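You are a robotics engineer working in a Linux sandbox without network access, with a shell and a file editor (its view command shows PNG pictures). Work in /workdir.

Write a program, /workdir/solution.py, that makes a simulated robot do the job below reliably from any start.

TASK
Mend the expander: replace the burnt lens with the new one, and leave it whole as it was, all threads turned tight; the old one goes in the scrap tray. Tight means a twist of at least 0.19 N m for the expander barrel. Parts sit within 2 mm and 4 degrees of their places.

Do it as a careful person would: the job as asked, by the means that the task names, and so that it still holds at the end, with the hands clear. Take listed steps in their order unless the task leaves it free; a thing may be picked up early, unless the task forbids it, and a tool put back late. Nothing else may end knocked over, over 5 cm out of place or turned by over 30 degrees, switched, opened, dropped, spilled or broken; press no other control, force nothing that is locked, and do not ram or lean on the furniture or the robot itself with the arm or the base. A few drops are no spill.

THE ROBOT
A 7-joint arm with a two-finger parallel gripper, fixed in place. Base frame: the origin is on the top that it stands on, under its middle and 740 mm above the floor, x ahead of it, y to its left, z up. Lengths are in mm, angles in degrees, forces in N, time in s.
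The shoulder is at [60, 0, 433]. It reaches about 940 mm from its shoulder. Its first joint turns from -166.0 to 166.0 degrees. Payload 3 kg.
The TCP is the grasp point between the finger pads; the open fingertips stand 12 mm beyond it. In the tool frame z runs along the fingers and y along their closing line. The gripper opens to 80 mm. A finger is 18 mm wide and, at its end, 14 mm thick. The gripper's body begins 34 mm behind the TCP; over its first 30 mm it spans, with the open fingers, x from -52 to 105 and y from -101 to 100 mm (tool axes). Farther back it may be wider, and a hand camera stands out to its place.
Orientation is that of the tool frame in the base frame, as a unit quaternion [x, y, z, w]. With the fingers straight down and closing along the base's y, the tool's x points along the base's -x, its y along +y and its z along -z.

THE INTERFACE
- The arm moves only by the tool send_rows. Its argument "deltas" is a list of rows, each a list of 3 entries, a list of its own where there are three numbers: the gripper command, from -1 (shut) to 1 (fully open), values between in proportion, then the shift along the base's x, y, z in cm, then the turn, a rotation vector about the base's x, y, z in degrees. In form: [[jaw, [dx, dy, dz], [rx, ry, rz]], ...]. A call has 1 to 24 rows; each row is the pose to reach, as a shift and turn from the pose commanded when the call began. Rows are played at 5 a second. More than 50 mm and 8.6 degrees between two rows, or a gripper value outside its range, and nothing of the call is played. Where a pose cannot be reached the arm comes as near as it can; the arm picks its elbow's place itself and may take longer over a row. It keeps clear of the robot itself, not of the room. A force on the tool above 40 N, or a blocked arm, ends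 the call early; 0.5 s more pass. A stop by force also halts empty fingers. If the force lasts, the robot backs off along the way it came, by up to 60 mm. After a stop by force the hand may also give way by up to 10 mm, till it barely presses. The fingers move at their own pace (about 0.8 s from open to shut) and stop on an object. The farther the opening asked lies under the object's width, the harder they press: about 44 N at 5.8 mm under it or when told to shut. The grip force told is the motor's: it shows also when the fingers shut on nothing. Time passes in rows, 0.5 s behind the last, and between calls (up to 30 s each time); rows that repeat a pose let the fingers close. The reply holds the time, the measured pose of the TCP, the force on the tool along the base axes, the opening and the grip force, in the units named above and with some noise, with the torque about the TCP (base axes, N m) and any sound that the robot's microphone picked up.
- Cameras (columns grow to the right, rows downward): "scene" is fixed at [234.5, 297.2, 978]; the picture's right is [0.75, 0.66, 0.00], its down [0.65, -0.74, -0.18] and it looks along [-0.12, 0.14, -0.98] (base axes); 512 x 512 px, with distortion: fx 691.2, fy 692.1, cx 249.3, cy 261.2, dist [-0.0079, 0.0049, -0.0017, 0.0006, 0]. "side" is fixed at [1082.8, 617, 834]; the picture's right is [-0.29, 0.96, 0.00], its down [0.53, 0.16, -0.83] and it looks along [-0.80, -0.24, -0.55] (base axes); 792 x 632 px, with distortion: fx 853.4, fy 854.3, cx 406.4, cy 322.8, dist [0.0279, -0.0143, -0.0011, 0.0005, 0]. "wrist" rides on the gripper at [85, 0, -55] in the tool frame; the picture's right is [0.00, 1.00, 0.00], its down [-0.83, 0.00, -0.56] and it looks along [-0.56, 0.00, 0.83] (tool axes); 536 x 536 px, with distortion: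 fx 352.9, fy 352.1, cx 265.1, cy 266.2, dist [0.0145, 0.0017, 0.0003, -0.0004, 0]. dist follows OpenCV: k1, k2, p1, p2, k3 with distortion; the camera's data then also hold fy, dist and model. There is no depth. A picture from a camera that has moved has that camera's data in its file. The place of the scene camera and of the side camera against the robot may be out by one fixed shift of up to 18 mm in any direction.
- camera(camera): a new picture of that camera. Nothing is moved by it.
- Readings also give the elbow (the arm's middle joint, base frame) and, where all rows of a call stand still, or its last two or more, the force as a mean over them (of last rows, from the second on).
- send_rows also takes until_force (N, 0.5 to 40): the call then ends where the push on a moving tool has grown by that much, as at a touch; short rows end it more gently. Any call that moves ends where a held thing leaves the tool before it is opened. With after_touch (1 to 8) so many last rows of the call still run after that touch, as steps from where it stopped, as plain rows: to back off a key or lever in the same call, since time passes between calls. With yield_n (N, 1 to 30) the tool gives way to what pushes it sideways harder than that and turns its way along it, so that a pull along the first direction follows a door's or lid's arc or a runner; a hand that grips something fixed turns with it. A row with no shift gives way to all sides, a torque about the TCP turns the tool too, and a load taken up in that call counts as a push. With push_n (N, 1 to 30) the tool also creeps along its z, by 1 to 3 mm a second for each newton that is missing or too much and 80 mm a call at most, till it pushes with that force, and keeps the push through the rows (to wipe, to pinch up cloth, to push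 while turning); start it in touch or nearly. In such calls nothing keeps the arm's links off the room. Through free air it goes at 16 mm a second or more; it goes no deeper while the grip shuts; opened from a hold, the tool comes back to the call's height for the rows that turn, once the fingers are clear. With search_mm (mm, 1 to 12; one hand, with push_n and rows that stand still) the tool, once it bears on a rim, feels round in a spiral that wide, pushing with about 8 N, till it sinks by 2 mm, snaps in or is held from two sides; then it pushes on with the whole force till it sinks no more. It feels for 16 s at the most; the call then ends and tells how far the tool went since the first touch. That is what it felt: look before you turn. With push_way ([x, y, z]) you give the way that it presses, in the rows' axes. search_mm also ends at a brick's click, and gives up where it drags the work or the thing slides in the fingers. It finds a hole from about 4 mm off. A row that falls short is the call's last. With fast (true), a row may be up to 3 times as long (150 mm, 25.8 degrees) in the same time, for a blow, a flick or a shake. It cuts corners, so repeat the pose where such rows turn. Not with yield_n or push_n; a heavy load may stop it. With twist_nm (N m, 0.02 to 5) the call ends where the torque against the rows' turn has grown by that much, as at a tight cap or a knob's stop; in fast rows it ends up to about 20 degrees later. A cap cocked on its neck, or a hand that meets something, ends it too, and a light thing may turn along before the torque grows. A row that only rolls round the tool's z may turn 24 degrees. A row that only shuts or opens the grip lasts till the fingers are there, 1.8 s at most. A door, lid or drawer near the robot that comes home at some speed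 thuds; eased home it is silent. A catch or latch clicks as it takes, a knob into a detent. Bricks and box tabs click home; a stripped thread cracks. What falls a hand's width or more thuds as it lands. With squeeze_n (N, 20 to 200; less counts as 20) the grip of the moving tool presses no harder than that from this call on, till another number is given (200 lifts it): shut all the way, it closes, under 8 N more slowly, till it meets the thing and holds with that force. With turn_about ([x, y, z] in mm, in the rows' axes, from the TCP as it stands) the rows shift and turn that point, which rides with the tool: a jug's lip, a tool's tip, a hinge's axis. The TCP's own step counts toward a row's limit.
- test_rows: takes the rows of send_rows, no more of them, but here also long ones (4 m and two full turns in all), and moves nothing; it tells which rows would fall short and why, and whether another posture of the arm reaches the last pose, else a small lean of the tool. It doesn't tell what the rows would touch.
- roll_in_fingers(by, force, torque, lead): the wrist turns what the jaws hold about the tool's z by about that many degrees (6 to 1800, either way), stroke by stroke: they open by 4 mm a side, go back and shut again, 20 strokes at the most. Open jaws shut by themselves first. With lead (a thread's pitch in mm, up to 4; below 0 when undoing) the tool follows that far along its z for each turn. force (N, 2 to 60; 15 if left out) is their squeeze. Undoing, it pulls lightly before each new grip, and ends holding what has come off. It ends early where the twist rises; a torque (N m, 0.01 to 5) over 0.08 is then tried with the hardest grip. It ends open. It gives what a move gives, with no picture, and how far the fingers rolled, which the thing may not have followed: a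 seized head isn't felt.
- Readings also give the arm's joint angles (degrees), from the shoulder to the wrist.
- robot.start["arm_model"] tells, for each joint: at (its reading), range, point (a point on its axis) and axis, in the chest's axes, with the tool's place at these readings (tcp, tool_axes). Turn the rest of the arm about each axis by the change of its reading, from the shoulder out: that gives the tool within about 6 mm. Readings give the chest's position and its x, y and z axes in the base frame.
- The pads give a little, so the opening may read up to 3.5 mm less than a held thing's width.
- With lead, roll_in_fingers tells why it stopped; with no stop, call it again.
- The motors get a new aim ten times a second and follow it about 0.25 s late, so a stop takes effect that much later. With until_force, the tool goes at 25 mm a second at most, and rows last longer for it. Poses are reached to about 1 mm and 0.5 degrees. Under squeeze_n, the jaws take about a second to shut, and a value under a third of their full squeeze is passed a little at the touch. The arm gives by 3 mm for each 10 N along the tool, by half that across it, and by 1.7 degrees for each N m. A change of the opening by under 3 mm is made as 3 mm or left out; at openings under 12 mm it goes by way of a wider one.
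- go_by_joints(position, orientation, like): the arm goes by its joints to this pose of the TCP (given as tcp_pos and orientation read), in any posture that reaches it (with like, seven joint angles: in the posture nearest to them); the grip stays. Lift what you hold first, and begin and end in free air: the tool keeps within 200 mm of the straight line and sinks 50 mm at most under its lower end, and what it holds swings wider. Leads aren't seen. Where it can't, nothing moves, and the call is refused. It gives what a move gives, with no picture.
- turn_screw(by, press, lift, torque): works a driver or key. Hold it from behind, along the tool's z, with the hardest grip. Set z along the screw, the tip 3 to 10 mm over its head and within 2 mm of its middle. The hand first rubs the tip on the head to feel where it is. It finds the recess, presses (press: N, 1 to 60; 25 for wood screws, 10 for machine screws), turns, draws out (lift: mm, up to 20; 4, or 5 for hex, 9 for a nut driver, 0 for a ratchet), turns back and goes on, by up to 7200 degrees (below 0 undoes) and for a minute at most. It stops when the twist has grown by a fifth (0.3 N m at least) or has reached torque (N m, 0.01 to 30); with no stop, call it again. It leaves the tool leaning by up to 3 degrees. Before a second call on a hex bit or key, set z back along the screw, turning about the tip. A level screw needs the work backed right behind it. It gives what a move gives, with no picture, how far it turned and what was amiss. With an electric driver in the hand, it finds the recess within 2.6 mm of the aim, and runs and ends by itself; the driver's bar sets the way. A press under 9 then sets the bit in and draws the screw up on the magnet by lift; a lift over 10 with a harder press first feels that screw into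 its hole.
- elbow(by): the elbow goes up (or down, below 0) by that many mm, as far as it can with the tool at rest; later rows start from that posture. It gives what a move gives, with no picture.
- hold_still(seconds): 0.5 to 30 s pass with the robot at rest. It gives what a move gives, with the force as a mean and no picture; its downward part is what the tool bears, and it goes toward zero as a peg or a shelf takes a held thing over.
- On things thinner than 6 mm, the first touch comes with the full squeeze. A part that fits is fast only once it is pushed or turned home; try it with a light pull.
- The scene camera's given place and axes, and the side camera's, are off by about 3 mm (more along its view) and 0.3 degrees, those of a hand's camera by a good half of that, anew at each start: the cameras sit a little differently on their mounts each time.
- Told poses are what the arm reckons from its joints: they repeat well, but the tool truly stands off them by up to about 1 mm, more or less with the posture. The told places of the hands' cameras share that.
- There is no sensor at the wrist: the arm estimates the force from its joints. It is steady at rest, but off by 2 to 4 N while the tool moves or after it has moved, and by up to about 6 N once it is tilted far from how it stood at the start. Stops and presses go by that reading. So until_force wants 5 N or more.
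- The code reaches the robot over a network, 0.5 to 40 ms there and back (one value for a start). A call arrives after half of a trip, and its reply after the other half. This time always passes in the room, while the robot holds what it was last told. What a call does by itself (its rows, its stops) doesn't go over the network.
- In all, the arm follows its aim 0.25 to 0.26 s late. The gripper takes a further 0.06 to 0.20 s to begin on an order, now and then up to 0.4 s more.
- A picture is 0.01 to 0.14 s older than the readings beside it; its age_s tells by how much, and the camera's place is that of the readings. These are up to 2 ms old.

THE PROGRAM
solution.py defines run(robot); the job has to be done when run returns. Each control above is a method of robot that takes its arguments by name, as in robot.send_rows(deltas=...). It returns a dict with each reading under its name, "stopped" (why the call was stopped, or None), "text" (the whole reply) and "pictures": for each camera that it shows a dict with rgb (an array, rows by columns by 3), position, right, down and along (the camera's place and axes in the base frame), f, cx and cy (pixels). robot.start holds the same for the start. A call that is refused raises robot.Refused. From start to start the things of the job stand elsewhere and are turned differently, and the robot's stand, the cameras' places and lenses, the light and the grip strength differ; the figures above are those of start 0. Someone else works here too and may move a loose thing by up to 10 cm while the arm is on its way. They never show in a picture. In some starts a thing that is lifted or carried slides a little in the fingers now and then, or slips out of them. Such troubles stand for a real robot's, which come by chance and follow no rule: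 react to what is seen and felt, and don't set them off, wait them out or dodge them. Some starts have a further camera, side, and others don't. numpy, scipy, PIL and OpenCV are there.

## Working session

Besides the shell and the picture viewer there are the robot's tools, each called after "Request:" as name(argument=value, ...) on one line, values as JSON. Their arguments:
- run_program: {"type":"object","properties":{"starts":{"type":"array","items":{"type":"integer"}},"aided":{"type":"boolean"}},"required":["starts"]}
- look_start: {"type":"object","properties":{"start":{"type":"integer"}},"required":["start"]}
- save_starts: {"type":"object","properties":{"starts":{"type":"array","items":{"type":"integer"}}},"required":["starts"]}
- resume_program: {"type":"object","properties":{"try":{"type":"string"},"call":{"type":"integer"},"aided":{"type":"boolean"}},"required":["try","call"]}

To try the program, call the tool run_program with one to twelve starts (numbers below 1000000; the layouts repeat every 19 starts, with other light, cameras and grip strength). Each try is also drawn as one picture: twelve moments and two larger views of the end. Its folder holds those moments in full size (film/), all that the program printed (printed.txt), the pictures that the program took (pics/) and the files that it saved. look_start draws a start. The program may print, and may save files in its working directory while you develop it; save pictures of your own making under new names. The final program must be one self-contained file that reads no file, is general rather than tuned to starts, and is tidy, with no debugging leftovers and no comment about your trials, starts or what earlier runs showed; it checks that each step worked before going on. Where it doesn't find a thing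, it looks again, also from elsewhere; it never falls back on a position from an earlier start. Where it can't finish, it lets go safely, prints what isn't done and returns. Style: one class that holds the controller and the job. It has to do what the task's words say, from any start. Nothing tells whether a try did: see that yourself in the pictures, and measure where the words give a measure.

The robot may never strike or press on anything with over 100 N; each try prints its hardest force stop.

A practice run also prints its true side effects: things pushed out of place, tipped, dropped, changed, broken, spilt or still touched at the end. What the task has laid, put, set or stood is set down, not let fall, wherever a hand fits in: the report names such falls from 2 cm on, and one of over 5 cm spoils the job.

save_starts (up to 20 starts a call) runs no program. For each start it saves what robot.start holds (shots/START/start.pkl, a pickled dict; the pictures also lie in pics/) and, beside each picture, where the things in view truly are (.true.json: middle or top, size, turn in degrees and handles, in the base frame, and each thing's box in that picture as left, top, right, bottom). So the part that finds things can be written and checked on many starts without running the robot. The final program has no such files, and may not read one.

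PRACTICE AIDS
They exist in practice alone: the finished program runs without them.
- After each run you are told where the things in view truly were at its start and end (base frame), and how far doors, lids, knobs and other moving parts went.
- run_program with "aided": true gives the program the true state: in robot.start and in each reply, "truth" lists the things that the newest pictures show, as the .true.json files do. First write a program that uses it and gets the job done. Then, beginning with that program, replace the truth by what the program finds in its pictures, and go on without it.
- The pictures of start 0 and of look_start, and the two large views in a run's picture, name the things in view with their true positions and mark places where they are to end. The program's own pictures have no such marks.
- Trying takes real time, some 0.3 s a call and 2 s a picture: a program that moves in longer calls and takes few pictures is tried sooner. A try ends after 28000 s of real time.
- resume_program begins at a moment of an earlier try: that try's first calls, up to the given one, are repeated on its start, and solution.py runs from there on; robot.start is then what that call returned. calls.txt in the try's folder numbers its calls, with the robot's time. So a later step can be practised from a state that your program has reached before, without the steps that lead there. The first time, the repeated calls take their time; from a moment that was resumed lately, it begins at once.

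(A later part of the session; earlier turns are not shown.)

```bash
cd /workdir && cat w/p/0head.py w/p/1*.py w/p/2*.py
```

```text
"""Replace the burnt lens of the beam expander and screw its barrel tight again.

Lengths are in mm and angles in degrees. A part's place is the middle of its foot. The hand's yaw is the
heading of its camera side. An InterruptedError is a mishap, after which the robot takes stock and goes on;
other errors end the job.
"""
from contextlib import suppress
from itertools import takewhile

import cv2
import numpy as np
from scipy.optimize import least_squares
from scipy.spatial.transform import Rotation

# heights over a part's foot: spigot, where its body begins; grip, of the TCP; band, of the lower edge of a colour
# that runs round it; seat is the height of its foot in the expander
PARTS = {
    "burnt lens": dict(colour="red", radius=21, height=18, spigot=5, grip=18.7, band=("red", 5), seat=37),
    "new lens": dict(colour="red", radius=21, height=18, spigot=5, grip=18.7, band=("red", 5), seat=37),
    "spacer": dict(colour="green", radius=21, height=29, spigot=5, grip=26, band=("green", 5), seat=50),
    "output lens": dict(colour="blue", radius=21, height=18, spigot=5, grip=18.7, band=("blue", 5), seat=74),
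    "pressure ring": dict(colour="gold", radius=21, height=15, spigot=5, grip=18.7, band=("gold", 5), seat=87),
    "barrel": dict(colour="black", radius=27.5, height=77, spigot=0, grip=57.5, band=("yellow", 14.5), seat=30),
}
BURNT, NEW, SPACER, OUTPUT, RING, BARREL = PARTS
WHOLE = [NEW, SPACER, OUTPUT, RING, BARREL]
THREAD_TURN, PITCH, FIRM_TWIST = 1440, 1, 0.5
TRAY_SIDES, TRAY_RIM, TRAY_FLOOR = (100, 110), 25, 4
# hue, and the saturations at which the likeness begins and is full, with the table as white
COLOURS = {"red": (-10, 0.1, 0.5), "green": (148, 0.1, 0.35), "blue": (-130, 0.4, 0.75),
           "gold": (41, 0.15, 0.5), "yellow": (52, 0.15, 0.4)}
# blocks (x, y, turn, half length, half width, rounding, top): the robot's mounting plate and its column
ROBOT_BLOCKS = [(-20, 40, 0, 170, 170, 0, 100), (60, 0, 0, 0, 0, 95, 500)]
# rough joint angles for a hand straight ahead with yaw 0, within CLOSE_REACH of the shoulder and beyond
CLOSE_POSTURE, FAR_POSTURE = (10, 25, -20, 155, -148, 0, -40), (0, 10, 0, 150, 0, 20, -180)
CLOSE_REACH = 330
# heights of the TCP over the work, over the tall things and for the survey
TRAVEL_HEIGHT, CLEAR_HEIGHT, SURVEY_HEIGHT = 140, 330, 400
# heights of a carried part's foot, and of the TCP over a thing that it looks at
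CARRY_HEIGHT, LOOK_HEIGHT = 122, 30
FINGERTIP, SQUEEZE = 12, 40
# the leans between which the hand rocks a part over, and the least height of the TCP that they need
BACK_LEAN, FORWARD_LEAN, ROCK_HEIGHT = -35, 54, 17
CELL, MAP_REACH = 2.0, 700
UP = np.array([0.0, 0.0, 1.0])


class ExpanderRepair:
    def __init__(self, robot):
        self.robot, self.now = robot, robot.start
        self.jaw = min(robot.start["width"] / 40 - 1, 1.0)
        model, chest = robot.start["arm_model"], np.array(robot.start["chest axes"], float)
        self.zero, self.limits = np.array(model["at"]), np.array(model["range"])
        self.pivots = model["point"] @ chest + robot.start["chest position"]
        self.axes = model["axis"] @ chest
        self.axes /= np.linalg.norm(self.axes, axis=1, keepdims=True)
        self.tcp_zero, self.tool_zero = model["tcp"] @ chest + robot.start["chest position"], self.tool
        self.shoulder = self.pivots[0, :2]
        self.cells = self.shoulder + np.dstack(np.meshgrid(*[np.arange(-MAP_REACH, MAP_REACH, CELL)] * 2))
        self.table_colour = None
        self.mount = np.zeros(3)    # how far the wrist camera sits off its told place
        self.table_map = None       # for each cell, how far it lies inside the bare table
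        self.air_map = None         # and how far it lies from the things that are not tracked
        self.axis = None            # the expander's
        self.tray = None            # x, y, turn
        self.places = {}            # of the parts that stand about loose
        self.seen = set()           # those of them that the newest picture shows
        self.moved = False          # whether it shows something away from where it was
        self.fallen = set()         # the parts that were found again and may not be on their foot
        self.stacked = [BURNT] + WHOLE[1:]    # the parts in the expander
        self.wound = THREAD_TURN    # how far the barrel is screwed on
        self.stroke_start = None    # TCP and yaw at which the last stroke on it began
        self.tight = False          # whether it has been tightened again
        self.held = None
        self.hang = np.zeros(3)     # the held part's foot from the TCP: along the yaw, to its left, up
        self.yaws = {}              # the yaw at which each part was last taken or put
        self.cramped = []           # places and yaws at which the arm would meet itself

    # ---- geometry ----

    @staticmethod
    def heading(angle):
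        angle = np.radians(angle)
        return np.stack([np.cos(angle), np.sin(angle)], -1)

    @staticmethod
    def upright(yaw, lean=0.0):
        return Rotation.from_euler("ZXY", [yaw, 180, lean], degrees=True).as_matrix()

    @staticmethod
    def wrap(angle):
        return (angle + 180) % 360 - 180

    @staticmethod
    def apart(place, other):
        return np.linalg.norm(np.asarray(place)[..., :2] - np.asarray(other)[..., :2], axis=-1)

    @staticmethod
    def turned(points, angle):
        """Points turned about the vertical."""
        return points @ Rotation.from_euler("z", angle, degrees=True).as_matrix().T

    @staticmethod
    def depth(region):
        """For each cell of the map, how far it lies inside the region; below 0 outside."""
        inside, outside = (cv2.distanceTransform(part.astype(np.uint8), cv2.DIST_L2, 5) for part in (region, ~region))
        return np.clip(inside - outside, -MAP_REACH, MAP_REACH) * CELL

    @staticmethod
    def top(part, place):
        return place + UP * PARTS[part]["height"]

    def polar(self, place):
        x, y = np.moveaxis(np.asarray(place)[..., :2] - self.shoulder, -1, 0)
        return np.hypot(x, y), np.degrees(np.arctan2(y, x))

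    # ---- seeing ----

    def tinted(self, picture):
        """The picture with its brightness and colours reckoned against the table's."""
        colour = cv2.GaussianBlur(picture["rgb"].astype(np.float32), (0, 0), 0.8) / self.table_colour
        glint = picture["rgb"][..., 0] > 250    # red runs out first there, and is inferred from green and blue
        colour[..., 0] = np.maximum(colour[..., 0], glint * (1.5 * colour[..., 1] - 0.5 * colour[..., 2]))
        colour /= np.percentile(colour.mean(2), 70)
        light = colour.mean(2)
        chroma = colour @ np.exp(2j * np.pi * np.arange(3) / 3) / (light + 0.08)
        maps = {"black": np.log(1.2 / (light + 0.02)) / 1.5}
        for name, (hue, low, full) in COLOURS.items():
            turned = chroma * np.exp(-1j * np.radians(hue))
            maps[name] = (turned.real - abs(turned.imag) - low) / (full - low)
        maps = {name: np.clip(value, 0, 1).astype(np.float32) for name, value in maps.items()}
        band = np.minimum(cv2.dilate(maps["yellow"], np.ones((3, 3), np.uint8)),
                          cv2.morphologyEx(maps["black"], cv2.MORPH_CLOSE, np.ones((11, 11), np.uint8)))
        maps["black"] = np.maximum(maps["black"], band)    # the barrel's yellow band is no edge of it
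        return dict(picture, light=light, chroma=chroma, **maps)

    def project(self, view, points, mount=0.0):
        """Pixels of points; mount is a further shift of the camera along its own axes."""
        axes = np.array([view["right"], view["down"], view["along"]])
        x, y, z = np.moveaxis((points - view["position"]) @ axes.T - self.mount - mount, -1, 0)
        z = np.maximum(z, 1)
        x, y = np.clip(x / z, -2, 2), np.clip(y / z, -2, 2)
        k1, k2, p1, p2, k3 = view.get("dist", [0] * 5)
        r2 = x * x + y * y
        gain = 1 + r2 * (k1 + r2 * (k2 + r2 * k3))
        return np.stack([
            view["cx"] + view["f"] * (x * gain + 2 * p1 * x * y + p2 * (r2 + 2 * x * x)),
            view["cy"] + view.get("fy", view["f"]) * (y * gain + 2 * p2 * x * y + p1 * (r2 + 2 * y * y))], -1)

    @staticmethod
    def sample(image, pixels, outside=0.0):
        return cv2.remap(image.astype(np.float32), pixels.astype(np.float32), None, cv2.INTER_LINEAR,
                         borderValue=outside)

    def plan(self, view, image, z):
        """The image as it falls on the level z, in the cells of the map."""
        return self.sample(image, self.project(view, np.dstack([self.cells, np.full(self.cells.shape[:2], z)])))

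    def fit(self, views, part, place, height_play=0.0, mount_play=0.0):
        """Fit the outline of the part, standing near that place, to its colour edges.

        Returns its place, the share of the outline that was seen, and the shift of the camera's mount.
        The place's height and that shift are fitted only if they are given some play.
        """
        shape, first, ways = PARTS[part], np.r_[place, 0, 0, 0], self.heading(np.arange(0, 360, 5))
        rim = shape["radius"] * np.c_[self.heading(np.arange(0, 360, 3)), np.zeros(120)]
        body = np.vstack([rim + UP * shape["spigot"], rim + UP * shape["height"]])

        def outline(guess):
            return np.array([self.project(view, guess[:3] + body, guess[3:]) for view in views])

        def extents(guess):
            return (outline(guess) @ ways.T).max(1).ravel()

        play = np.array([20, 20, height_play] + [mount_play] * 3)
        guess, free = first.copy(), np.flatnonzero(play)
        stiffness = np.diag(1.0 / np.square(play[free]))
        for reach in (14, 7, 4, 4):
            points, steps = outline(guess), np.arange(-reach - 1.5, reach + 1.6, 0.5)
            outermost = np.take_along_axis(points, (points @ ways.T).argmax(1)[..., None], 1)
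            lines = outermost[..., None, :] + ways[:, None] * steps[:, None]
            profiles = np.vstack([self.sample(view[shape["colour"]], line, np.nan) for view, line in zip(views, lines)])
            falls = np.nan_to_num(profiles[:, :-6] - profiles[:, 6:])
            peak = np.maximum(falls - 0.7 * falls.max(1, keepdims=True), 0)
            peak *= abs(steps[3:-3] - steps[3:-3][falls.argmax(1), None]) < 2.5
            edges = extents(guess) + peak @ steps[3:-3] / (peak.sum(1) + 1e-9)
            sharp = np.clip(falls.max(1) / 0.1 - 1, 0, 1)
            for _ in range(3):
                misses = edges - extents(guess)
                slopes = np.array([(extents(guess + 0.1 * np.eye(6)[k]) - edges + misses) / 0.1 for k in free])
                weighted = slopes * sharp / (1 + (3 * misses / reach) ** 2)
                guess[free] += np.linalg.solve(weighted @ slopes.T + stiffness,
                                               weighted @ misses - stiffness @ (guess - first)[free])
        tolerance = 1 + 0.013 * np.ptp(points[..., 0], axis=1).mean()
        return guess[:3], np.mean(sharp * (abs(edges - extents(guess)) < tolerance)), guess[3:]

    def spot(self, views, part, foot, least=0.55):
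        """Where the views show at least that share of the part, upright on the level foot.

        Returns (votes, place) for each find, the surest first.
        """
        colour, radius, top = (PARTS[part][key] for key in ("colour", "radius", "height"))
        out = np.hypot(*np.mgrid[-20:21, -20:21]) * CELL
        face, around = abs(out - radius + 4) < 3, abs(out - radius - 6) < 3
        finds = []
        for view in views:
            scores = cv2.filter2D(self.plan(view, view[colour], foot + top), -1,
                                  face / face.sum() - around / around.sum())
            peaks = (scores > 0.2) & (scores == cv2.dilate(scores, np.ones((15, 15), np.uint8)))
            for cell in self.cells[peaks][np.argsort(-scores[peaks])[:6]]:
                place, share, _ = self.fit([view], part, [*cell, foot])
                if share > least and self.glass_fits(view, part, place):
                    finds.append((share, place))
        return self.vote(finds, views)

    def vote(self, finds, views):
        """Add up the shares of the finds that agree. Of several views, more than one has to show a thing."""
        finds = [(sum(share * max(1 - (self.apart(place, other) / 20) ** 2, 0) for share, other in finds), place)
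                 for _, place in finds]
        return sorted((find for find in finds if len(views) == 1 or find[0] > 1), key=lambda find: -find[0])

    def glass_fits(self, view, part, place):
        """False for the wrong one of the red lenses: the burnt glass is brown in its middle, the new one blue."""
        glass = place + np.dstack([*np.mgrid[-5:6, -5:6], np.full((11, 11), 12)])
        brown = np.median(self.sample(view["chroma"].real, self.project(view, glass)))
        return not (part == NEW and brown > -0.06 or part == BURNT and brown < -0.2)

    @staticmethod
    def patches(likeness, part):
        """The outlines of the patches of the part's colour, as rows of pixels. Shadows are blackish too."""
        mask = (likeness > (0.7 if part == BARREL else 0.2)).astype(np.uint8)
        mask = cv2.morphologyEx(mask, cv2.MORPH_OPEN, np.ones((3, 3), np.uint8))
        return [contour[:, 0] for contour in cv2.findContours(mask, cv2.RETR_EXTERNAL, cv2.CHAIN_APPROX_NONE)[0]]

    def fit_lying(self, views, part, place):
        """Fit the part, on its side near that place, to the patches of its colour.

        Returns the place under its middle, the share of the outline that was seen, and the heading of its top.
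        """
        shape, ways = PARTS[part], self.heading(np.arange(0, 360, 10))
        radius, half, edges = shape["radius"], shape["height"] / 2, []
        body = np.vstack([np.c_[np.full(len(ways), along), size * ways] for along, size in
                          ((-half, radius - 4), (shape["spigot"] - half, radius), (half, radius))]) + UP * radius
        for view in views:
            middle = self.project(view, place + UP * radius)
            patch = max(self.patches(view[shape["colour"]], part), default=np.zeros((1, 2)),
                        key=lambda patch: min(len(patch) / 5, 80) - self.apart(patch, middle).mean())
            edges.append((patch @ ways.T).max(0))

        def misses(guess):
            points = np.r_[guess[:2], place[2]] + self.turned(body, guess[2])
            return np.ravel([(self.project(view, points) @ ways.T).max(0) - edge for view, edge in zip(views, edges)])

        best = min((least_squares(misses, np.r_[place[:2], way], loss="cauchy", x_scale=(1, 1, 3), ftol=1e-3)
                    for way in range(0, 360, 45)), key=lambda fit: fit.cost)
        place, way = np.r_[best.x[:2], place[2]], best.x[2]
        if part == BARREL:
            crest = place + self.turned(np.linspace([-half, 0, 2 * radius], [half, 0, 2 * radius], 40), way)
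            band = sum(self.sample(view["yellow"], self.project(view, crest[None])) for view in views)
            way += 180 * (band.argmax() >= 20)
        return place, np.mean(abs(best.fun) < 3), way

    def spot_lying(self, views, part, foot):
        """Like spot, for a part on its side."""
        colour, radius, finds = PARTS[part]["colour"], PARTS[part]["radius"], []
        for view in views:
            for patch in self.patches(self.plan(view, view[colour], foot + radius), part):
                place = np.r_[self.cells[patch[:, 1], patch[:, 0]].mean(0), foot]
                if 3 < len(patch) * CELL / radius < 15 and self.unclaimed(part, place):
                    place, share, _ = self.fit_lying([view], part, place)
                    if share > 0.55:
                        finds.append((share, place))
        return self.vote(finds, views)

    def slide(self, view, part, place, most):
        """How far under that place the view shows the part's foot, if it shows the part within most of it."""
        colour, edge = PARTS[part]["band"]
        facing = np.degrees(np.arctan2(*(view["position"] - place)[1::-1]))
        arc = np.c_[PARTS[part]["radius"] * self.heading(facing + np.arange(-35, 36, 5)), np.full(15, edge)]
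        slides = np.arange(-8, max(most, 0) + 3, 0.25)
        profile = self.sample(view[colour], self.project(view, place + arc - UP * slides[:, None, None])).mean(1)
        steps = np.correlate(profile, np.r_[np.ones(12), 0, -np.ones(12)] / 12) - 0.005 * abs(slides[12:-12])
        return slides[12:-12][steps.argmax()] if steps.max() > 0.2 else None

    def spot_tray(self, view):
        """The tray's middle and the heading of its sides, if the view shows it whole."""
        yellow = (self.plan(view, view["yellow"], TRAY_RIM) > 0.5).astype(np.uint8)
        yellow = cv2.morphologyEx(yellow, cv2.MORPH_OPEN, np.ones((3, 3), np.uint8))
        for contour in cv2.findContours(yellow, cv2.RETR_EXTERNAL, cv2.CHAIN_APPROX_SIMPLE)[0]:
            middle, sides, turn = cv2.minAreaRect(self.cells[contour[:, 0, 1], contour[:, 0, 0]].astype(np.float32))
            filled = cv2.contourArea(contour) * CELL ** 2 > 0.7 * np.prod(sides)
            if filled and np.all(abs(np.sort(sides) - TRAY_SIDES - 4) < 14):
                return np.r_[middle, turn]
        return None

    def plain_ground(self, view):
        """The cells where the view shows bare table, and those where it shows the floor beyond its edge."""
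        chroma = cv2.GaussianBlur(np.dstack([view["chroma"].real, view["chroma"].imag]), (0, 0), 2)
        light = cv2.GaussianBlur(np.log(view["light"] + 0.05), (0, 0), 1)
        plain = cv2.morphologyEx(light, cv2.MORPH_GRADIENT, np.ones((3, 3), np.uint8)) < 0.07
        beige = (np.linalg.norm(chroma, axis=2) < 0.09) & (view["light"] > 0.4)
        table, floor, rest = (self.plan(view, mask, 0) for mask in (plain & beige, plain & ~beige, ~plain | beige))
        table = self.depth(self.depth(table > 0.9) > 15) > -15
        floor = (floor > 0.9) & (self.depth(rest < 0.1) > 45)
        return table, self.depth(floor) > -60
```

```bash
cd /workdir && cat w/p/3*.py w/p/4*.py w/p/5*.py
```

```text
    # ---- the arm's postures ----

    def forward(self, angles):
        """TCP, tool axes, and a point on each joint's axis and its direction, for rows of joint angles."""
        turn, shift = np.tile(np.eye(3), (len(angles), 1, 1)), np.zeros((len(angles), 3))
        pivots, axes = [], []
        for pivot, axis, change in zip(self.pivots, self.axes, (angles - self.zero).T):
            pivots.append(turn @ pivot + shift)
            axes.append(turn @ axis)
            turn = turn @ Rotation.from_rotvec(np.outer(change, axis), degrees=True).as_matrix()
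            shift = pivots[-1] - turn @ pivot
        return turn @ self.tcp_zero + shift, turn @ self.tool_zero, np.stack(pivots, 1), np.stack(axes, 1)

    def posture(self, place, yaw, lean=0.0):
        """Joint angles for a pose. Close to the robot the wrist has to stand beyond the hand."""
        reach, bearing = self.polar(place)
        angles = np.array(CLOSE_POSTURE if reach < CLOSE_REACH and not lean else FAR_POSTURE, float)
        angles[[0, 6]] += bearing, bearing - yaw
        for _ in range(40):
            tcp, tool, pivots, axes = (value[0] for value in self.forward(angles[None]))
            miss = np.r_[place - tcp, 200 * Rotation.from_matrix(self.upright(yaw, lean) @ tool.T).as_rotvec()]
            slopes = np.hstack([np.cross(axes, tcp - pivots), 200 * axes])
            slopes[4] = 0
            step = np.degrees(slopes @ np.linalg.solve(slopes.T @ slopes + 25 * np.eye(6), miss))
            angles += step / max(1, abs(step).max() / 15)
            if abs(step).max() < 0.02:
                break
        middle = self.limits[6].mean()
        angles[6] = middle + self.wrap(angles[6] - middle)
        return angles

    # ---- room for the hand ----

    def blocks(self, part, place):
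        """What may be in the way when the hand has the part at that place."""
        blocks = list(ROBOT_BLOCKS)
        for other, stand in self.places.items():
            radius = PARTS[other]["radius"]
            top = max(self.top(other, stand)[2], 2 * radius * (other in self.fallen))
            if other != part:
                blocks.append((*stand[:2], 0, 0, 0, radius, top))
        if self.apart(place, self.axis) > 20:
            top = max([42] + [self.top(other, self.seat(other))[2] for other in self.stacked])
            blocks += [(*self.axis, 0, 0, 0, 62, 14), (*self.axis, 0, 0, 0, 27, top)]
        if self.in_tray(place):
            return blocks + [(*(self.tray[:2] + 69 * self.heading(turn)), turn, 20, 90, 0, TRAY_RIM)
                             for turn in self.tray[2] + np.arange(0, 360, 90)]
        return blocks + [(*self.tray, 54, 54, 0, TRAY_RIM)]

    @staticmethod
    def clearance(points, blocks):
        """How far each point is beside or above the nearest block."""
        least = np.full(points.shape[:-1], np.inf)
        for x, y, turn, length, width, rounding, top in blocks:
            local = (points[..., 0] - x + 1j * (points[..., 1] - y)) * np.exp(-1j * np.radians(turn))
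            out = np.array([abs(local.real) - length, abs(local.imag) - width])
            beside = np.hypot(*np.maximum(out, 0)) + np.minimum(out.max(0), 0) - rounding
            least = np.minimum(least, np.maximum(beside, points[..., 2] - top))
        return least

    def read(self, chart, points):
        """What a map holds under these points."""
        cells = np.clip((points[..., :2] - self.cells[0, 0]) / CELL, 0, len(self.cells) - 1).astype(int)
        return chart[cells[..., 1], cells[..., 0]]

    def opening(self, part):
        return 2 * PARTS[part]["radius"] + 12

    def hand(self, part):
        """Points on the underside of the hand, opened for the part, in the tool frame."""
        half = self.opening(part) / 2
        fingers = [(x, side * (half + out), z) for x in (-9, 9) for side in (-1, 1)
                   for out, z in ((0, FINGERTIP), (16, FINGERTIP), (23, 0), (28, -9))]
        body = [(x, y, -34) for x in (-28, 0, 28) for y in np.linspace(-101, 101, 17)]
        fittings = [(x, y, -34) for x in (-52, 60, 82, 105) for y in (-20, 0, 20)]
        return np.array(fingers + body + fittings)

    def room(self, part, place, yaws, aside=0.0):
        """For each yaw, the hand's clearance from the known things and from the table's unknown ones.

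        aside moves the TCP off the part's axis towards the camera. A yaw that joint 7 lacks has no room.
        """
        tcp, hand = place + UP * PARTS[part]["grip"], self.hand(part) + [aside, 0, 0]
        points = np.array([tcp + hand @ self.upright(yaw).T for yaw in yaws])
        known = self.clearance(points, self.blocks(part, place)).min(1)
        roll = self.posture(tcp, 0)[6] - yaws - self.limits[6].mean()
        known[abs(self.wrap(roll)) > np.ptp(self.limits[6]) / 2 - 20] = -100
        for other, yaw in self.cramped:
            known[(abs(self.wrap(yaws - yaw)) < 15) & (self.apart(place, other) < 20)] = -100
        return known, self.read(self.air_map, points).min(1)

    def stance(self, part, place, aside=0.0):
        """The best yaw for the hand with the part at that place, and its two clearances there."""
        usual = self.polar(place)[1] - (0 if self.polar(place)[0] < CLOSE_REACH else 60)
        turns = np.arange(-180, 180, 3.0)
        yaws = self.yaws.get(part, usual) + turns
        known, unknown = self.room(part, place, yaws, aside)
        scores = np.minimum(known, 15) - 30 * (known < 2) + 0.3 * np.clip(unknown, -40, 15) - 0.02 * abs(turns)
        best = scores.argmax()
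        return yaws[best], known[best], unknown[best]

    def aside(self, part):
        """How far off the part's axis to grip: the robot's plate may leave little room at the expander."""
        return 0 if self.stance(part, self.seat(part))[1] > 8 else 5

    def stroke(self, place):
        """The widest span of yaws, short of half a turn, through which the hand can turn a barrel at that place."""
        tcp = place + UP * PARTS[BARREL]["grip"]
        yaws = self.posture(tcp, 0)[6] - self.limits[6].mean() + np.arange(-180, 180, 3.0)
        known, unknown = self.room(BARREL, place, yaws)
        span = max(np.split(yaws, np.flatnonzero((known < 4) | (unknown < -20))), key=len)[1:]
        if len(span) < 10:
            raise RuntimeError("the hand has no room to turn")
        half = min(np.ptp(span) / 2, 85)
        return span.mean() - half, span.mean() + half

    def bare_spots(self, part):
        spots = self.cells[::5, ::5].reshape(-1, 2)
        spots = np.c_[spots, np.zeros(len(spots))]
        return spots[(self.read(self.table_map, spots) > 45)
                     & (self.clearance(spots, self.blocks(part, self.shoulder)) > 40)]

    def rocking_bulk(self, part, turn):
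        """Balls (x, y, z, radius) that hand and wrist fill as they rock, with the TCP and the arm's plane at 0."""
        hand = np.vstack([self.hand(part) - UP * back for back in (0, 20, 40, 60)])
        balls, side = [], np.sign(turn)
        for lean, way in ((BACK_LEAN, -100 * side), (0, turn + 180), (FORWARD_LEAN, -45 * side)):
            wrist = 88 * self.heading(way)
            arm = [(0, 0, -115, 45), (0, 0, -160, 50), (0, 0, -220, 55), (*wrist, -207, 60),
                   (*(wrist + 70 * self.heading(way + 90)), -207, 65)]
            local = np.vstack([np.c_[hand, np.zeros(len(hand))], arm])
            balls.append(np.c_[local[:, :3] @ self.upright(turn, lean).T, local[:, 3]])
        return np.vstack(balls)

    def rocking_place(self, part):
        """The bare spot and the yaw that leave hand and wrist most room to rock across the arm's plane."""
        spots = self.bare_spots(part)
        spots = spots[abs(self.polar(spots)[0] - 465) < 125]
        bearings, choices = self.polar(spots)[1], []
        for turn in (*range(-135, -50, 15), *range(60, 140, 15)):
            balls = self.rocking_bulk(part, turn)
            points = np.array([spot + self.turned(balls[:, :3] + UP * ROCK_HEIGHT, bearing)
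                               for spot, bearing in zip(spots, bearings)])
            room = np.minimum(self.clearance(points, self.blocks(part, self.shoulder)),
                              self.read(self.air_map, points) + 10) - balls[:, 3]
            choices += zip(np.minimum(room.min(1), self.read(self.table_map, spots) - 45), spots, bearings + turn)
        room, spot, yaw = max(choices, key=lambda choice: choice[0])
        self.log("rocking place", (spot, yaw), room)
        if room < -15:
            raise RuntimeError(f"there is no room to turn the {part} over")
        return spot, yaw

    def parking(self, part):
        """A bare spot near the expander that leaves the hand room there and at everything else."""
        spots = self.bare_spots(part)
        for stand in self.places.values():
            spots = spots[self.apart(spots, stand) > (138 if part == BARREL else 72)]
        reach, bearing = self.polar(spots)
        wrists = spots[:, :2] + np.where(reach < CLOSE_REACH, 90, -90)[:, None] * self.heading(bearing)
        shortfalls = [130 - self.apart(spots, self.axis), 235 - reach, 85 - self.read(self.table_map, spots),
                      110 - self.read(self.air_map, spots), 100 - self.read(self.air_map, wrists),
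                      (130 if part in (BARREL, RING) else 110) - self.apart(spots, self.tray),
                      (0 if part == BARREL else 150) - self.clearance(spots, ROBOT_BLOCKS),
                      *[130 - self.apart(spots, stand) for other, stand in self.places.items() if other == BARREL]]
        costs = np.square(np.maximum(shortfalls, 0)).sum(0) + 5 * self.apart(spots, self.axis)
        costs += 300 * ((reach < CLOSE_REACH) != (self.polar(self.axis)[0] < CLOSE_REACH))
        for spot in spots[np.argsort(costs)[:300]]:
            if min(self.stance(part, spot)[1:]) > 10:
                return spot
        raise RuntimeError("there is no free spot on the table")

    # ---- moving ----

    @property
    def tcp(self):
        return np.array(self.now["tcp_pos"], float)

    @property
    def tool(self):
        return Rotation.from_quat(self.now["orientation"]).as_matrix()

    @property
    def yaw(self):
        return np.degrees(np.arctan2(self.tool[0, 1], -self.tool[1, 1]))

    def rows(self, shift, turn, count):
        count = int(np.clip(np.ceil(count), 1, 24))
        return [[self.jaw, (np.multiply(shift, share) / 10).tolist(), np.multiply(turn, share).tolist()]
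                for share in np.arange(1, count + 1) / count]

    def note(self, reply):
        """Keep a move's readings, and break off the work at hand if the part has left the fingers."""
        self.now = reply
        if self.held and (reply["width"] < 34 or "left the tool" in (reply["stopped"] or "")):
            part, self.held = self.held, None
            raise InterruptedError(f"the {part} has slipped out of the fingers")

    def send(self, shift=(0, 0, 0), turn=(0, 0, 0), count=1, **options):
        """Shift and turn the hand in so many even rows. Returns whether the move ended early."""
        self.note(self.robot.send_rows(deltas=self.rows(shift, turn, count), **options))
        return bool(self.now["stopped"]) or "out of reach" in self.now["text"]

    def reaches(self, place):
        """Whether the hand can go straight there without the arm meeting itself."""
        rows = self.rows(place - self.tcp, (0, 0, 0), np.linalg.norm(place - self.tcp) / 15)
        return "every row is in reach" in self.robot.test_rows(deltas=rows)["text"]

    def move(self, place, yaw, step=25.0, lean=0.0, **options):
        """Go straight to a near pose."""
        shift = place - self.tcp
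        turn = Rotation.from_matrix(self.upright(yaw, lean) @ self.tool.T).as_rotvec(degrees=True)
        return self.send(shift, turn, max(np.linalg.norm(shift) / step, np.linalg.norm(turn) / 8), **options)

    def roll(self, yaw, step=20.0, **options):
        """Roll the hand about its own axis to that yaw."""
        angle = self.wrap(yaw - self.yaw)
        return self.send(turn=-angle * self.tool[:, 2], count=abs(angle) / step, **options)

    def set_jaws(self, width, **options):
        self.jaw = width / 40 - 1
        self.send(count=2, **options)

    def rise(self, height):
        """Lift the hand straight up, rolling it where joint 7 runs out. A part that is held back is set down again."""
        start = self.tcp
        for _ in range(3):
            way = height - self.tcp[2]
            if way < 3 or not self.send(way * UP, count=way / 20):
                return
            if self.now["stopped"]:
                break
            self.roll(self.yaw + 25 * np.sign(self.now["joint angles"][6] - self.limits[6].mean()))
        if self.held and self.touch(start - 6 * UP, self.yaw):
            self.release()
        raise InterruptedError("the hand was held back on its way up")

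    def swing(self, angles, splits=2):
        """Go by the joints to these angles; a way that is refused is tried again in halves."""
        tcp, tool, _, _ = self.forward(angles[None])
        try:
            self.note(self.robot.go_by_joints(position=tcp[0].tolist(), like=angles.tolist(),
                                              orientation=Rotation.from_matrix(tool[0]).as_quat().tolist()))
        except self.robot.Refused:
            if not splits:
                raise
            self.swing((angles + self.now["joint angles"]) / 2, splits - 1)
            self.swing(angles, splits - 1)
        if self.now["stopped"]:
            raise InterruptedError("the arm met something on its way")

    def travel(self, place, yaw, lean=0.0):
        """Go through free air. The wrist changes sides in stages, turned so that the hand does not swing out left."""
        start, origin, goal = np.array(self.now["joint angles"]), self.tcp, self.posture(place, yaw, lean)
        stages = abs(goal[4] - start[4]) // (31 if self.held else 55) + 1
        for share in np.arange(1, stages) / stages:
            angles = start + share * (goal - start)
            swerve = self.polar(self.forward(angles[None])[0][0])[1] - self.polar(origin + share * (place - origin))[1]
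            angles[0] -= max(swerve, 0)
            self.swing(angles)
        self.swing(goal)

    def hover(self, part, place, yaw):
        """Lift the hand over everything on the table and take it above the place."""
        height = max(TRAVEL_HEIGHT, self.top(part, place)[2] + LOOK_HEIGHT)
        if self.held:
            height = max(TRAVEL_HEIGHT, CARRY_HEIGHT - self.hang[2])
        self.rise(height)
        if self.tcp[2] > CLEAR_HEIGHT - 20:
            self.overlook(self.polar(place)[1])
        self.travel(np.r_[place[:2], height], yaw)

    def station(self, part, place, aside):
        """Take the hand above the place, at a yaw at which it can come down there. Returns the yaw."""
        for _ in range(8):
            yaw, known, _ = self.stance(part, place, aside)
            if known < -8:
                break
            grip = place + self.turned(np.array([aside, 0, PARTS[part]["grip"]]), yaw)
            with suppress(self.robot.Refused):
                self.hover(part, np.r_[grip[:2], place[2]], yaw)
                if self.reaches(grip - 3 * UP):
                    return yaw
            self.cramped.append((place, yaw))
        raise InterruptedError(f"the hand has no room for the {part}")

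    def overlook(self, bearing):
        """Take the hand high up, with its camera looking down on the table at that bearing."""
        self.travel(np.r_[self.shoulder + 380 * self.heading(bearing), SURVEY_HEIGHT], bearing + 180, lean=20)

    def descend(self, place, yaw):
        """Come down to the place. Returns whether the hand got there without meeting anything."""
        return not (self.move(place + 5 * UP, yaw, step=5, until_force=8)
                    or self.move(place, yaw, step=2, until_force=8))

    def touch(self, place, yaw, lean=0.0):
        """Come down gently to a little under the place. Returns whether something was met."""
        if self.tcp[2] > place[2] + 12 and self.move(place + 11 * UP, yaw, step=5, lean=lean, until_force=8):
            return True
        return self.move(place - 3.5 * UP, yaw, step=1.2, lean=lean, until_force=6)
```

```bash
cd /workdir && cat w/p/6*.py
```

```text
    # ---- keeping track of things ----

    def seat(self, part):
        unwound = PITCH * np.clip(THREAD_TURN - self.wound, 0, THREAD_TURN) / 360 if part == BARREL else 0
        return np.r_[self.axis, PARTS[part]["seat"] + unwound]

    def in_tray(self, place):
        return self.apart(place, self.tray) < 50

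    def grounded(self, place):
        """That place on the table, or on the tray's floor."""
        return np.r_[place[:2], TRAY_FLOOR * self.in_tray(place)]

    def missing(self):
        return set(PARTS).difference(self.stacked, [self.held], self.places)

    def unclaimed(self, part, place):
        """Whether something seen at that place can be the part rather than another known thing."""
        others = [self.axis] + [stand for other, stand in self.places.items() if other != part]
        return all(self.apart(place, other) > 35 for other in others) and self.read(self.table_map, place) > -25

    def look(self):
        """Take a picture from the wrist and note where it shows the loose things now."""
        view = self.tinted(self.robot.camera(camera="wrist")["pictures"]["wrist"])
        self.seen, self.moved = set(), False
        tray = self.spot_tray(view)
        if tray is not None and self.apart(tray, self.tray) < 150:
            self.moved, self.tray = self.apart(tray, self.tray) > 12, tray
        for part, known in self.places.items():
            found = [place for _, place in self.spot([view], part, known[2])
                     if self.apart(place, known) < 125 and self.unclaimed(part, place)]
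            if found:
                place = min(found, key=lambda place: self.apart(place, known))
                moved = self.apart(place, known) > 12
                self.places[part] = self.grounded(place) if moved else place
                self.seen.add(part)
                self.moved |= moved
        return view

    def sweep(self):
        """Yield a growing list of views from high up, spreading out from where the scene camera looks."""
        scene = self.robot.start["pictures"]["scene"]
        aim = np.array(scene["position"]) - np.array(scene["along"]) * scene["position"][2] / scene["along"][2]
        pictures = []
        if self.tcp[2] < CLEAR_HEIGHT - 20:
            self.rise(TRAVEL_HEIGHT)
            self.overlook(self.polar(self.tcp)[1])
        for turns in ((-22, 0, 22), (33, -33), (-11, 11)):
            for turn in turns:
                with suppress(self.robot.Refused):
                    self.overlook(np.clip(self.polar(aim)[1] + turn, -150, 150))
                pictures.append(self.robot.camera(camera="wrist")["pictures"]["wrist"])
            if self.table_colour is None:
                middles = [picture["rgb"][40:330, 140:400] for picture in pictures]
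                self.table_colour = np.median(middles, (0, 1, 2)).astype(np.float32)
            yield [self.tinted(picture) for picture in pictures]

    def look_round(self, place):
        """Views of a place, with room for a barrel on it, from as far round as the hand can turn."""
        (low, high), top = self.stroke(place + 45 * UP), self.top(BARREL, place)
        middle, views = (low + high) / 2, []
        with suppress(self.robot.Refused):
            self.hover(BARREL, place, middle)
        for yaw, height in ((middle, 75), (low, LOOK_HEIGHT), (middle, LOOK_HEIGHT), (high, LOOK_HEIGHT)):
            self.move(top + UP * height, yaw)
            views.append(self.look())
        return views

    def survey(self):
        """Find the expander, the new lens, the tray and the bare table, and how the camera sits on its mount."""
        for views in self.sweep():
            barrels, lenses = self.spot(views, BARREL, PARTS[BARREL]["seat"], 0.42), self.spot(views, NEW, 0)
            trays = [tray for tray in map(self.spot_tray, views) if tray is not None]
            if barrels and lenses and trays:
                self.axis, self.places[NEW], self.tray = barrels[0][1][:2], lenses[0][1], trays[-1]
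                self.map_table(views)
                seat = self.seat(BARREL)
                place, share, mount = self.fit(self.look_round(seat), BARREL, seat, mount_play=3)
                self.log("calibrated", place[:2], share, mount)
                if share > 0.55:
                    self.axis, self.mount = place[:2], mount
                    return
        raise RuntimeError("the expander, the new lens and the tray were not all found")

    def map_table(self, views):
        """Chart the table; the things that are tracked by name count as bare table."""
        bare, floor = np.any([self.plain_ground(view) for view in views], 0)
        ground = np.dstack([self.cells, np.zeros(bare.shape)])
        tracked = [(*self.axis, 0, 0, 0, 95, 100), (*self.places[NEW][:2], 0, 0, 0, 45, 100),
                   (*self.tray, 55, 55, 15, 100)]
        bare |= self.clearance(ground, tracked) < 0
        labels = cv2.connectedComponents(bare.astype(np.uint8))[1]
        bare = labels == labels.flat[self.apart(self.cells, self.axis).argmin()]
        self.table_map = self.depth(bare)
        self.air_map = self.depth(bare | floor | (self.clearance(ground, ROBOT_BLOCKS) < 30))

    def identify(self, views, spot):
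        """Enter the missing parts that this way of spotting finds on the table."""
        finds = [(votes, part, place) for part in self.missing() for votes, place in spot(views, part, 0)]
        for _, part, place in sorted(finds, key=lambda find: -find[0]):
            if part in self.missing() and self.unclaimed(part, place):
                self.places[part] = self.grounded(place)
                self.fallen.add(part)
                self.log("identified", part, place, spot.__name__)

    def search(self):
        """Look for the missing parts from high up."""
        for views in self.sweep():
            self.identify(views, self.spot)
            self.identify(views, self.spot_lying)
            if not self.missing():
                return

    def present(self, view, part):
        """Whether the view shows the part's colour in the expander, at about its height."""
        return self.slide(view, part, self.seat(part), 10) is not None

    def seated(self, view, part):
        """Whether the view shows the part square in its seat with nothing on top of it."""
        if part == BARREL:
            return self.present(view, part)
        place, share, _ = self.fit([view], part, self.seat(part))
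        self.log("seated", part, place[:2] - self.axis, share)
        return share > 0.55 and self.apart(place, self.axis) < 3

    def take_stock(self):
        """After a mishap: free the hand, see what is in the expander and search for the rest."""
        if not self.held:
            self.release()
        self.rise(TRAVEL_HEIGHT)
        self.identify([self.look()], self.spot)
        if self.held:
            self.park()
        views = self.look_round(self.seat(BARREL))
        order = [NEW if BURNT in self.places or NEW in self.stacked else BURNT] + WHOLE[1:]
        self.stacked = list(takewhile(lambda part: part not in self.places, order))
        while self.stacked and not any(self.present(view, self.stacked[-1]) for view in views):
            self.stacked.pop()
        askew = self.stacked and not any(self.seated(view, self.stacked[-1]) for view in views)
        for view in views:
            self.identify([view], self.spot)
        if self.missing() and not askew:
            self.search()
        self.log("stock", self.stacked, self.places)
        if askew:
            self.square()
            raise InterruptedError("the parts in the expander lay askew")
        if self.missing() & set(WHOLE):
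            raise InterruptedError("not found: " + ", ".join(sorted(self.missing())))
```

```bash
cd /workdir && cat w/p/7*.py
```

```text
    # ---- handling ----

    def grip(self, part):
        """Shut the fingers. Returns whether they have the part between them."""
        self.set_jaws(0, squeeze_n=SQUEEZE)
        return -4 < self.now["width"] - 2 * PARTS[part]["radius"] < 1.5

    def release(self):
        self.held = None
        if self.jaw == -1:
            self.set_jaws(np.clip(self.now["width"] + 12, 50, 80))

    def take(self, part, hang):
        self.held, self.hang = part, hang
        self.places.pop(part, None)
        self.stacked = [other for other in self.stacked if other != part]

    def check_hold(self):
        """See how far the held part has slid in the fingers."""
        slide = self.slide(self.look(), self.held, self.tcp + self.turned(self.hang, self.yaw),
                           self.top(self.held, self.hang)[2] + FINGERTIP)
        self.log("hold", self.held, slide, self.hang)
        if slide is not None and slide > 1.5:
            self.hang = self.hang - UP * slide

    def pick(self, part):
        """Look at a part from above and from close by, and take hold of it. A new try is made from another side."""
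        if part in self.fallen and part in self.places:
            self.examine(part)
        aside = self.aside(part)
        self.set_jaws(self.opening(part))
        for _ in range(5):
            place = self.places.get(part, self.seat(part))
            yaw = self.station(part, place, aside)
            self.look()
            if self.moved:
                continue
            place = self.places.get(part, place)
            self.move(self.top(part, place) + UP * LOOK_HEIGHT, yaw, until_force=10)
            found, share, _ = self.fit([self.look()], part, place)
            self.log("inspect", part, place, found - place, share)
            if self.moved:
                continue
            place = found if part in self.places else place
            grip = place + self.turned(np.array([aside, 0, PARTS[part]["grip"]]), yaw)
            if share > 0.45 and self.descend(grip, yaw):
                if self.grip(part):
                    self.yaws[part] = yaw
                    self.take(part, self.turned(place - self.tcp, -yaw) * [1, 0, 1])
                    return
                self.set_jaws(self.opening(part))
            self.yaws[part] = yaw + 100
        self.places.pop(part, None)
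        raise InterruptedError(f"the {part} could not be taken where it was")

    def fetch(self, part):
        """Take hold of a part, after parking elsewhere a neighbour that leaves the hand no room at it."""
        place = self.places.get(part, self.seat(part))
        nearness = {other: PARTS[other]["height"] - self.apart(place, stand) for other, stand in self.places.items()
                    if other != part and not self.in_tray(stand) and self.apart(place, stand) < 130}
        if nearness and self.stance(part, place, self.aside(part))[1] < 2:
            self.pick(max(nearness, key=nearness.get))
            self.park()
        self.pick(part)

    def square(self):
        """Pinch the parts in the expander at each joint from two sides, so that they drop into one another."""
        lowest, highest = self.stacked[0], self.stacked[-1]
        least = max(self.seat(lowest)[2] + PARTS[lowest]["grip"], self.top(highest, self.seat(highest))[2] - 26)
        aside = self.aside(lowest)
        for _ in range(2):
            self.set_jaws(self.opening(lowest) + 10)
            yaw = self.station(lowest, self.seat(lowest), aside)
            for height in sorted({max(least, self.seat(part)[2] + FINGERTIP + 1) for part in self.stacked}):
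                if not self.move(np.r_[self.axis + aside * self.heading(yaw), height], yaw, step=5, until_force=8):
                    self.grip(lowest)
                    self.set_jaws(self.opening(lowest) + 10)
            self.yaws[lowest] = yaw + 90

    def carry(self, target):
        """Take the held part above the place that target() gives. Returns that place and the yaw."""
        for _ in range(4):
            place = target()
            yaw = self.yaws[self.held] = self.station(self.held, place, -self.hang[0])
            self.check_hold()
            if not self.moved:
                break
        return place, yaw

    def gap(self, place):
        """How far the held part's foot is above that place."""
        return self.tcp[2] + self.hang[2] - place[2]

    def lower(self, place, yaw):
        """Bring the held part's foot down on that place, or till it meets something."""
        self.touch(place - self.turned(self.hang, yaw), yaw)
        if self.gap(place) > 1.5:
            self.check_hold()
        self.log("lowered", self.held, place, self.gap(place))

    def set_down(self, target):
        """Stand the held part at the place that target() gives, and see that it stands."""
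        part = self.held
        for _ in range(3):
            place, yaw = self.carry(target)
            place = self.grounded(self.tray if self.in_tray(place) else place)
            self.lower(place, yaw)
            if self.gap(place) < 8:
                break
            self.table_map[self.apart(self.cells, place) < 30] = 0
        self.release()
        self.places[part] = place
        self.rise(TRAVEL_HEIGHT)
        self.look()
        if part not in self.seen:
            del self.places[part]
            raise InterruptedError(f"the {part} does not stand where it was put")

    def park(self):
        self.set_down(lambda: self.parking(self.held))

    def insert(self):
        """Set the held part into the expander, working it past the rims that stop it short."""
        part = self.held
        seat, yaw = self.carry(lambda: self.seat(part))
        over_ring = [self.top(RING, self.seat(RING)) - 5 * UP] if part == BARREL else []
        for place in over_ring + [seat]:
            self.lower(place, yaw)
            if self.gap(place) > 1.5:
                self.send(count=8, push_n=10)
                self.log("pressed", self.gap(place))
            if self.gap(place) > 2.5:
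                self.send(count=4, push_n=10, search_mm=3)
                self.log("searched", self.gap(place))
            if self.gap(place) > 2.5:
                raise InterruptedError(f"the {part} did not go in")
        self.release()
        self.stacked.append(part)
        self.move(self.top(part, seat) + UP * LOOK_HEIGHT, yaw)
        if not self.seated(self.look(), part):
            raise InterruptedError(f"the {part} does not sit in its place")

    # ---- parts that have fallen ----

    def examine(self, part):
        """Look at a fallen part from all round, and put it back on its foot if it is not."""
        views = self.look_round(self.places[part])
        place, share, _ = self.fit(views, part, self.places[part], height_play=10)
        self.log("examined", part, place, share)
        if share < 0.52:
            place, share, way = self.fit_lying(views, part, self.grounded(self.places.pop(part)))
            self.log("lying", place, share, way)
            if share < 0.4:
                raise InterruptedError(f"the {part} neither stands nor lies flat")
            self.stand_up(part, place, way)
            raise InterruptedError(f"the {part} lay on its side")
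        if part == BARREL and all(self.slide(view, part, place, 5) is None for view in views):
            self.turn_over(part, place)
            raise InterruptedError(f"the {part} stood upside down")
        if part in WHOLE[:-1] and self.spigot_up(part, place):
            self.turn_over(part, place + UP * PARTS[part]["spigot"])
            raise InterruptedError(f"the {part} stood upside down")
        self.fallen.remove(part)

    def spigot_up(self, part, place):
        """Feel whether the spigot stands up over the body of the part at that place."""
        self.places[part] = place
        self.set_jaws(self.opening(part))
        yaw = self.station(part, place, 0)
        if not self.descend(self.top(part, place) + UP * (FINGERTIP + 2.5), yaw):
            raise InterruptedError(f"the hand met something over the {part}")
        self.set_jaws(0, squeeze_n=SQUEEZE)
        felt = 25 < self.now["width"] < 37
        self.log("felt", self.now["width"])
        self.set_jaws(self.opening(part))
        self.move(place + UP * TRAVEL_HEIGHT, yaw)
        self.look()
        if self.moved:
            raise InterruptedError(f"the {part} was not where the fingers felt for it")
        return felt

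    def clasp(self, part, tcp, yaw, lean=0.0):
        """Take hold of a part that is not on its foot, with the TCP at that point."""
        self.places.pop(part, None)
        self.move(tcp, yaw, step=3, lean=lean, until_force=15)
        if self.tcp[2] > tcp[2] + 3 or not self.grip(part):
            raise InterruptedError(f"the {part} could not be gripped to turn it over")
        self.take(part, -UP * tcp[2])

    def rest(self, tcp, yaw, lean=0.0):
        """Let the held part down on the table, where the TCP will be at that point, and open the fingers."""
        self.touch(tcp, yaw, lean)
        self.log("rested", self.tcp - tcp)
        if self.tcp[2] > tcp[2] + 17:
            raise InterruptedError(f"the {self.held} did not come down on the table")
        self.release()

    def rocking_grips(self, part, spot, yaw):
        """The TCP's points near either end of the part lying at that spot, and their height when it stands."""
        height = max(ROCK_HEIGHT, PARTS[part]["height"] - 16)
        out = self.turned(np.array([height - PARTS[part]["height"] / 2, 0, 0]), yaw)
        return spot - out, spot + out, UP * height

    def rock(self, part, yaw, quarters):
        """For each quarter turn, grip the part with the hand leaning back and let it down leaning forward."""
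        try:
            for start, end, lean in quarters:
                self.clasp(part, start, yaw, BACK_LEAN)
                self.rise(np.hypot(start[2], end[2]) + 5)
                self.move(self.tcp, yaw, lean=lean)
                self.rest(end, yaw, lean)
        finally:
            self.rise(TRAVEL_HEIGHT)
            self.move(self.tcp, yaw)
            self.identify([self.look()], self.spot)
            self.rise(CLEAR_HEIGHT)

    def turn_over(self, part, place):
        """Take a part that stands upside down to where there is room, and rock it on its side and then on its foot."""
        spot, across = self.rocking_place(part)
        (foot, top, standing), on_side = self.rocking_grips(part, spot, across), UP * PARTS[part]["radius"]
        self.set_jaws(self.opening(part))
        self.clasp(part, place + standing - 2 * UP, self.station(part, place, 0))
        self.hover(part, foot, across)
        self.rest(foot + standing - 2 * UP, across)
        self.rock(part, across, [(foot + standing, foot + on_side, FORWARD_LEAN),
                                 (top + on_side, top + standing, FORWARD_LEAN - 10)])

    def stand_up(self, part, place, way):
        """Take a part that lies with its top that way to where there is room, and rock it on its foot."""
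        spot, across = self.rocking_place(part)
        (_, top, standing), on_side = self.rocking_grips(part, spot, across), UP * PARTS[part]["radius"]
        rooms = self.room(part, place + on_side - UP * PARTS[part]["grip"], way + np.array([0, 180]))[0]
        self.log("rooms", rooms)
        if rooms.max() < -8:
            raise InterruptedError(f"the hand has no room for the {part}")
        yaw = way + 180 * (rooms[0] < min(rooms[1], 2))
        self.set_jaws(self.opening(part))
        self.hover(part, place, yaw)
        self.clasp(part, place + on_side, yaw)
        self.hover(part, spot, across)
        self.rest(spot + on_side, across)
        self.rock(part, across, [(top + on_side, top + standing, FORWARD_LEAN - 10)])

    # ---- the barrel's thread ----

    def straddle(self):
        """Bring the open fingers down round the barrel. Returns the yaws between which they can turn it."""
        low, high = self.stroke(self.seat(BARREL))
        self.set_jaws(self.opening(BARREL))
        self.hover(BARREL, self.seat(BARREL), (low + high) / 2)
        if self.move(self.seat(BARREL) + UP * PARTS[BARREL]["grip"], self.yaw, step=5, until_force=8):
            raise InterruptedError("the hand met something over the barrel")
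        return low, high

    def turn_barrel(self, first, last, **options):
        """Grip the barrel anew at the first yaw and turn it to the last. Returns whether that ended early."""
        self.release()
        self.roll(first)
        self.move(self.seat(BARREL) + UP * PARTS[BARREL]["grip"], first)
        if not self.grip(BARREL):
            raise InterruptedError("the barrel could not be gripped")
        if self.wound == 0:
            self.send(-1.5 * UP)
        self.stroke_start = self.tcp, self.yaw
        stopped = self.roll(last, **options)
        self.wound -= self.wrap(self.yaw - self.stroke_start[1])
        return stopped

    def unscrew(self):
        """Undo the barrel to the last part of its thread. The hand, shut on it, goes round the true axis."""
        low, high = self.straddle()
        centres = []
        for _ in range(60):
            if self.wound <= high - low:
                return
            if not self.turn_barrel(low, high):
                start, yaw = self.stroke_start
                spin = np.exp(1j * np.radians(self.yaw - yaw))
                centres.append((complex(*self.tcp[:2]) - spin * complex(*start[:2])) / (1 - spin))
                centre = np.mean(centres[len(centres) // 2:])
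                self.axis = np.array([centre.real, centre.imag])
        raise RuntimeError("the barrel does not turn")

    def follows(self, place):
        """Whether the hand gets up to that place with a light pull."""
        return not self.send(place - self.tcp, count=5, until_force=9) and self.tcp[2] > place[2] - 3

    def take_off(self):
        """From a fresh posture, go on undoing the barrel in short strokes till it follows a light pull."""
        self.release()
        low, high = self.straddle()
        last = (low + high) / 2
        first = max(low, last - 60)
        for _ in range(30):
            if self.wound <= 0:
                # at the very start of its thread the barrel comes free only after it has gone in a little
                self.wound = 0
                self.turn_barrel(first + 20, first)
            self.turn_barrel(first, last)
            start = self.tcp
            if self.wound <= 0 and any(self.follows(start + 7 * UP) for _ in range(2)):
                self.log("pull", self.wound, self.tcp[2] - start[2], self.axis)
                self.wound = 0
                self.take(BARREL, UP * (self.seat(BARREL)[2] - start[2]))
                return
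        raise RuntimeError("the barrel did not come off")

    def wrench(self, first):
        """Turn the barrel slowly to its stop, lean on it and let go. Returns whether it stood a firm twist."""
        self.turn_barrel(first, first - 45, step=4, twist_nm=FIRM_TWIST)
        start = self.yaw
        self.roll(start - 6, step=1.5)
        self.wound += self.wrap(start - self.yaw)
        loaded = self.now["wrist_torque"][2]
        self.release()
        self.log("twist", self.wound, loaded, self.now["wrist_torque"][2])
        return self.wound > THREAD_TURN + 3 and loaded - self.now["wrist_torque"][2] > 0.8 * FIRM_TWIST

    def tighten(self):
        """Screw the barrel on, quickly at first, till it has gone all the way and stands a firm twist."""
        low, high = self.straddle()
        for _ in range(60):
            left = THREAD_TURN - 30 - self.wound
            if left < 10:
                break
            self.turn_barrel(high, max(low, high - left), step=15, twist_nm=FIRM_TWIST)
        self.tight = left < 10 and any(self.wrench(high - 4 * (attempt % 4)) for attempt in range(12))
        if not self.tight:
            self.unscrew()
            self.take_off()
            raise InterruptedError("the barrel did not go home")
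        self.rise(TRAVEL_HEIGHT)
        if not self.seated(self.look(), BARREL):
            raise InterruptedError("the barrel does not sit in its place")
        self.overlook(self.polar(self.axis)[1])
        self.look()

    # ---- the job ----

    def scrapped(self):
        return BURNT in self.places and self.in_tray(self.places[BURNT])

    def step(self):
        """Do the next thing that the job needs. Returns False when there is none."""
        opening = BURNT in self.stacked
        if opening and BARREL in self.stacked:
            self.unscrew()
            self.take_off()
            self.park()
        elif opening and self.stacked[1:]:
            self.fetch(self.stacked[-1])
            self.park()
        elif opening or BURNT in self.places and not self.scrapped():
            self.fetch(BURNT)
            self.set_down(lambda: self.grounded(self.tray))
        elif self.stacked != WHOLE:
            self.fetch(WHOLE[len(self.stacked)])
            self.insert()
        elif not self.tight:
            self.tighten()
        else:
            return False
        return True

    def mend(self):
        """Work through the job, taking stock after each mishap, unless the same one keeps coming back."""
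        prepare, mishaps = self.survey, []
        while True:
            try:
                prepare()
                prepare = self.take_stock
                while self.step():
                    pass
                return
            except (InterruptedError, self.robot.Refused) as mishap:
                mishaps.append(str(mishap))
                if mishaps.count(str(mishap)) > 3:
                    raise
                print(f"Taking stock: {mishap}.")
                self.log("MISHAP", mishap)

    def withdraw(self):
        """Set down what is held, at a free spot or else straight below, and lift the open hand clear."""
        for move in (lambda: self.held and self.park(),
                     lambda: self.held and self.touch(np.r_[self.tcp[:2], -self.hang[2]], self.yaw),
                     self.release, lambda: self.rise(TRAVEL_HEIGHT + 30)):
            try:
                move()
            except Exception as error:
                print(f"While withdrawing: {error}.")

    def run(self):
        try:
            self.move(np.r_[self.tcp[:2], CLEAR_HEIGHT], self.yaw)
            self.mend()
        except Exception as error:
            print(f"Stopped: {error}.")
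            self.log(traceback.format_exc())
            self.withdraw()
        goals = {"the burnt lens is not in the scrap tray": self.scrapped(),
                 "the new lens is not fitted": NEW in self.stacked,
                 "the expander is not whole": self.stacked[1:] == WHOLE[1:],
                 "the barrel has not been tightened": self.tight}
        undone = [goal for goal, reached in goals.items() if not reached]
        print("Not done: " + "; ".join(undone) + "." if undone else "The expander is mended.")


def run(robot):
    ExpanderRepair(robot).run()
```

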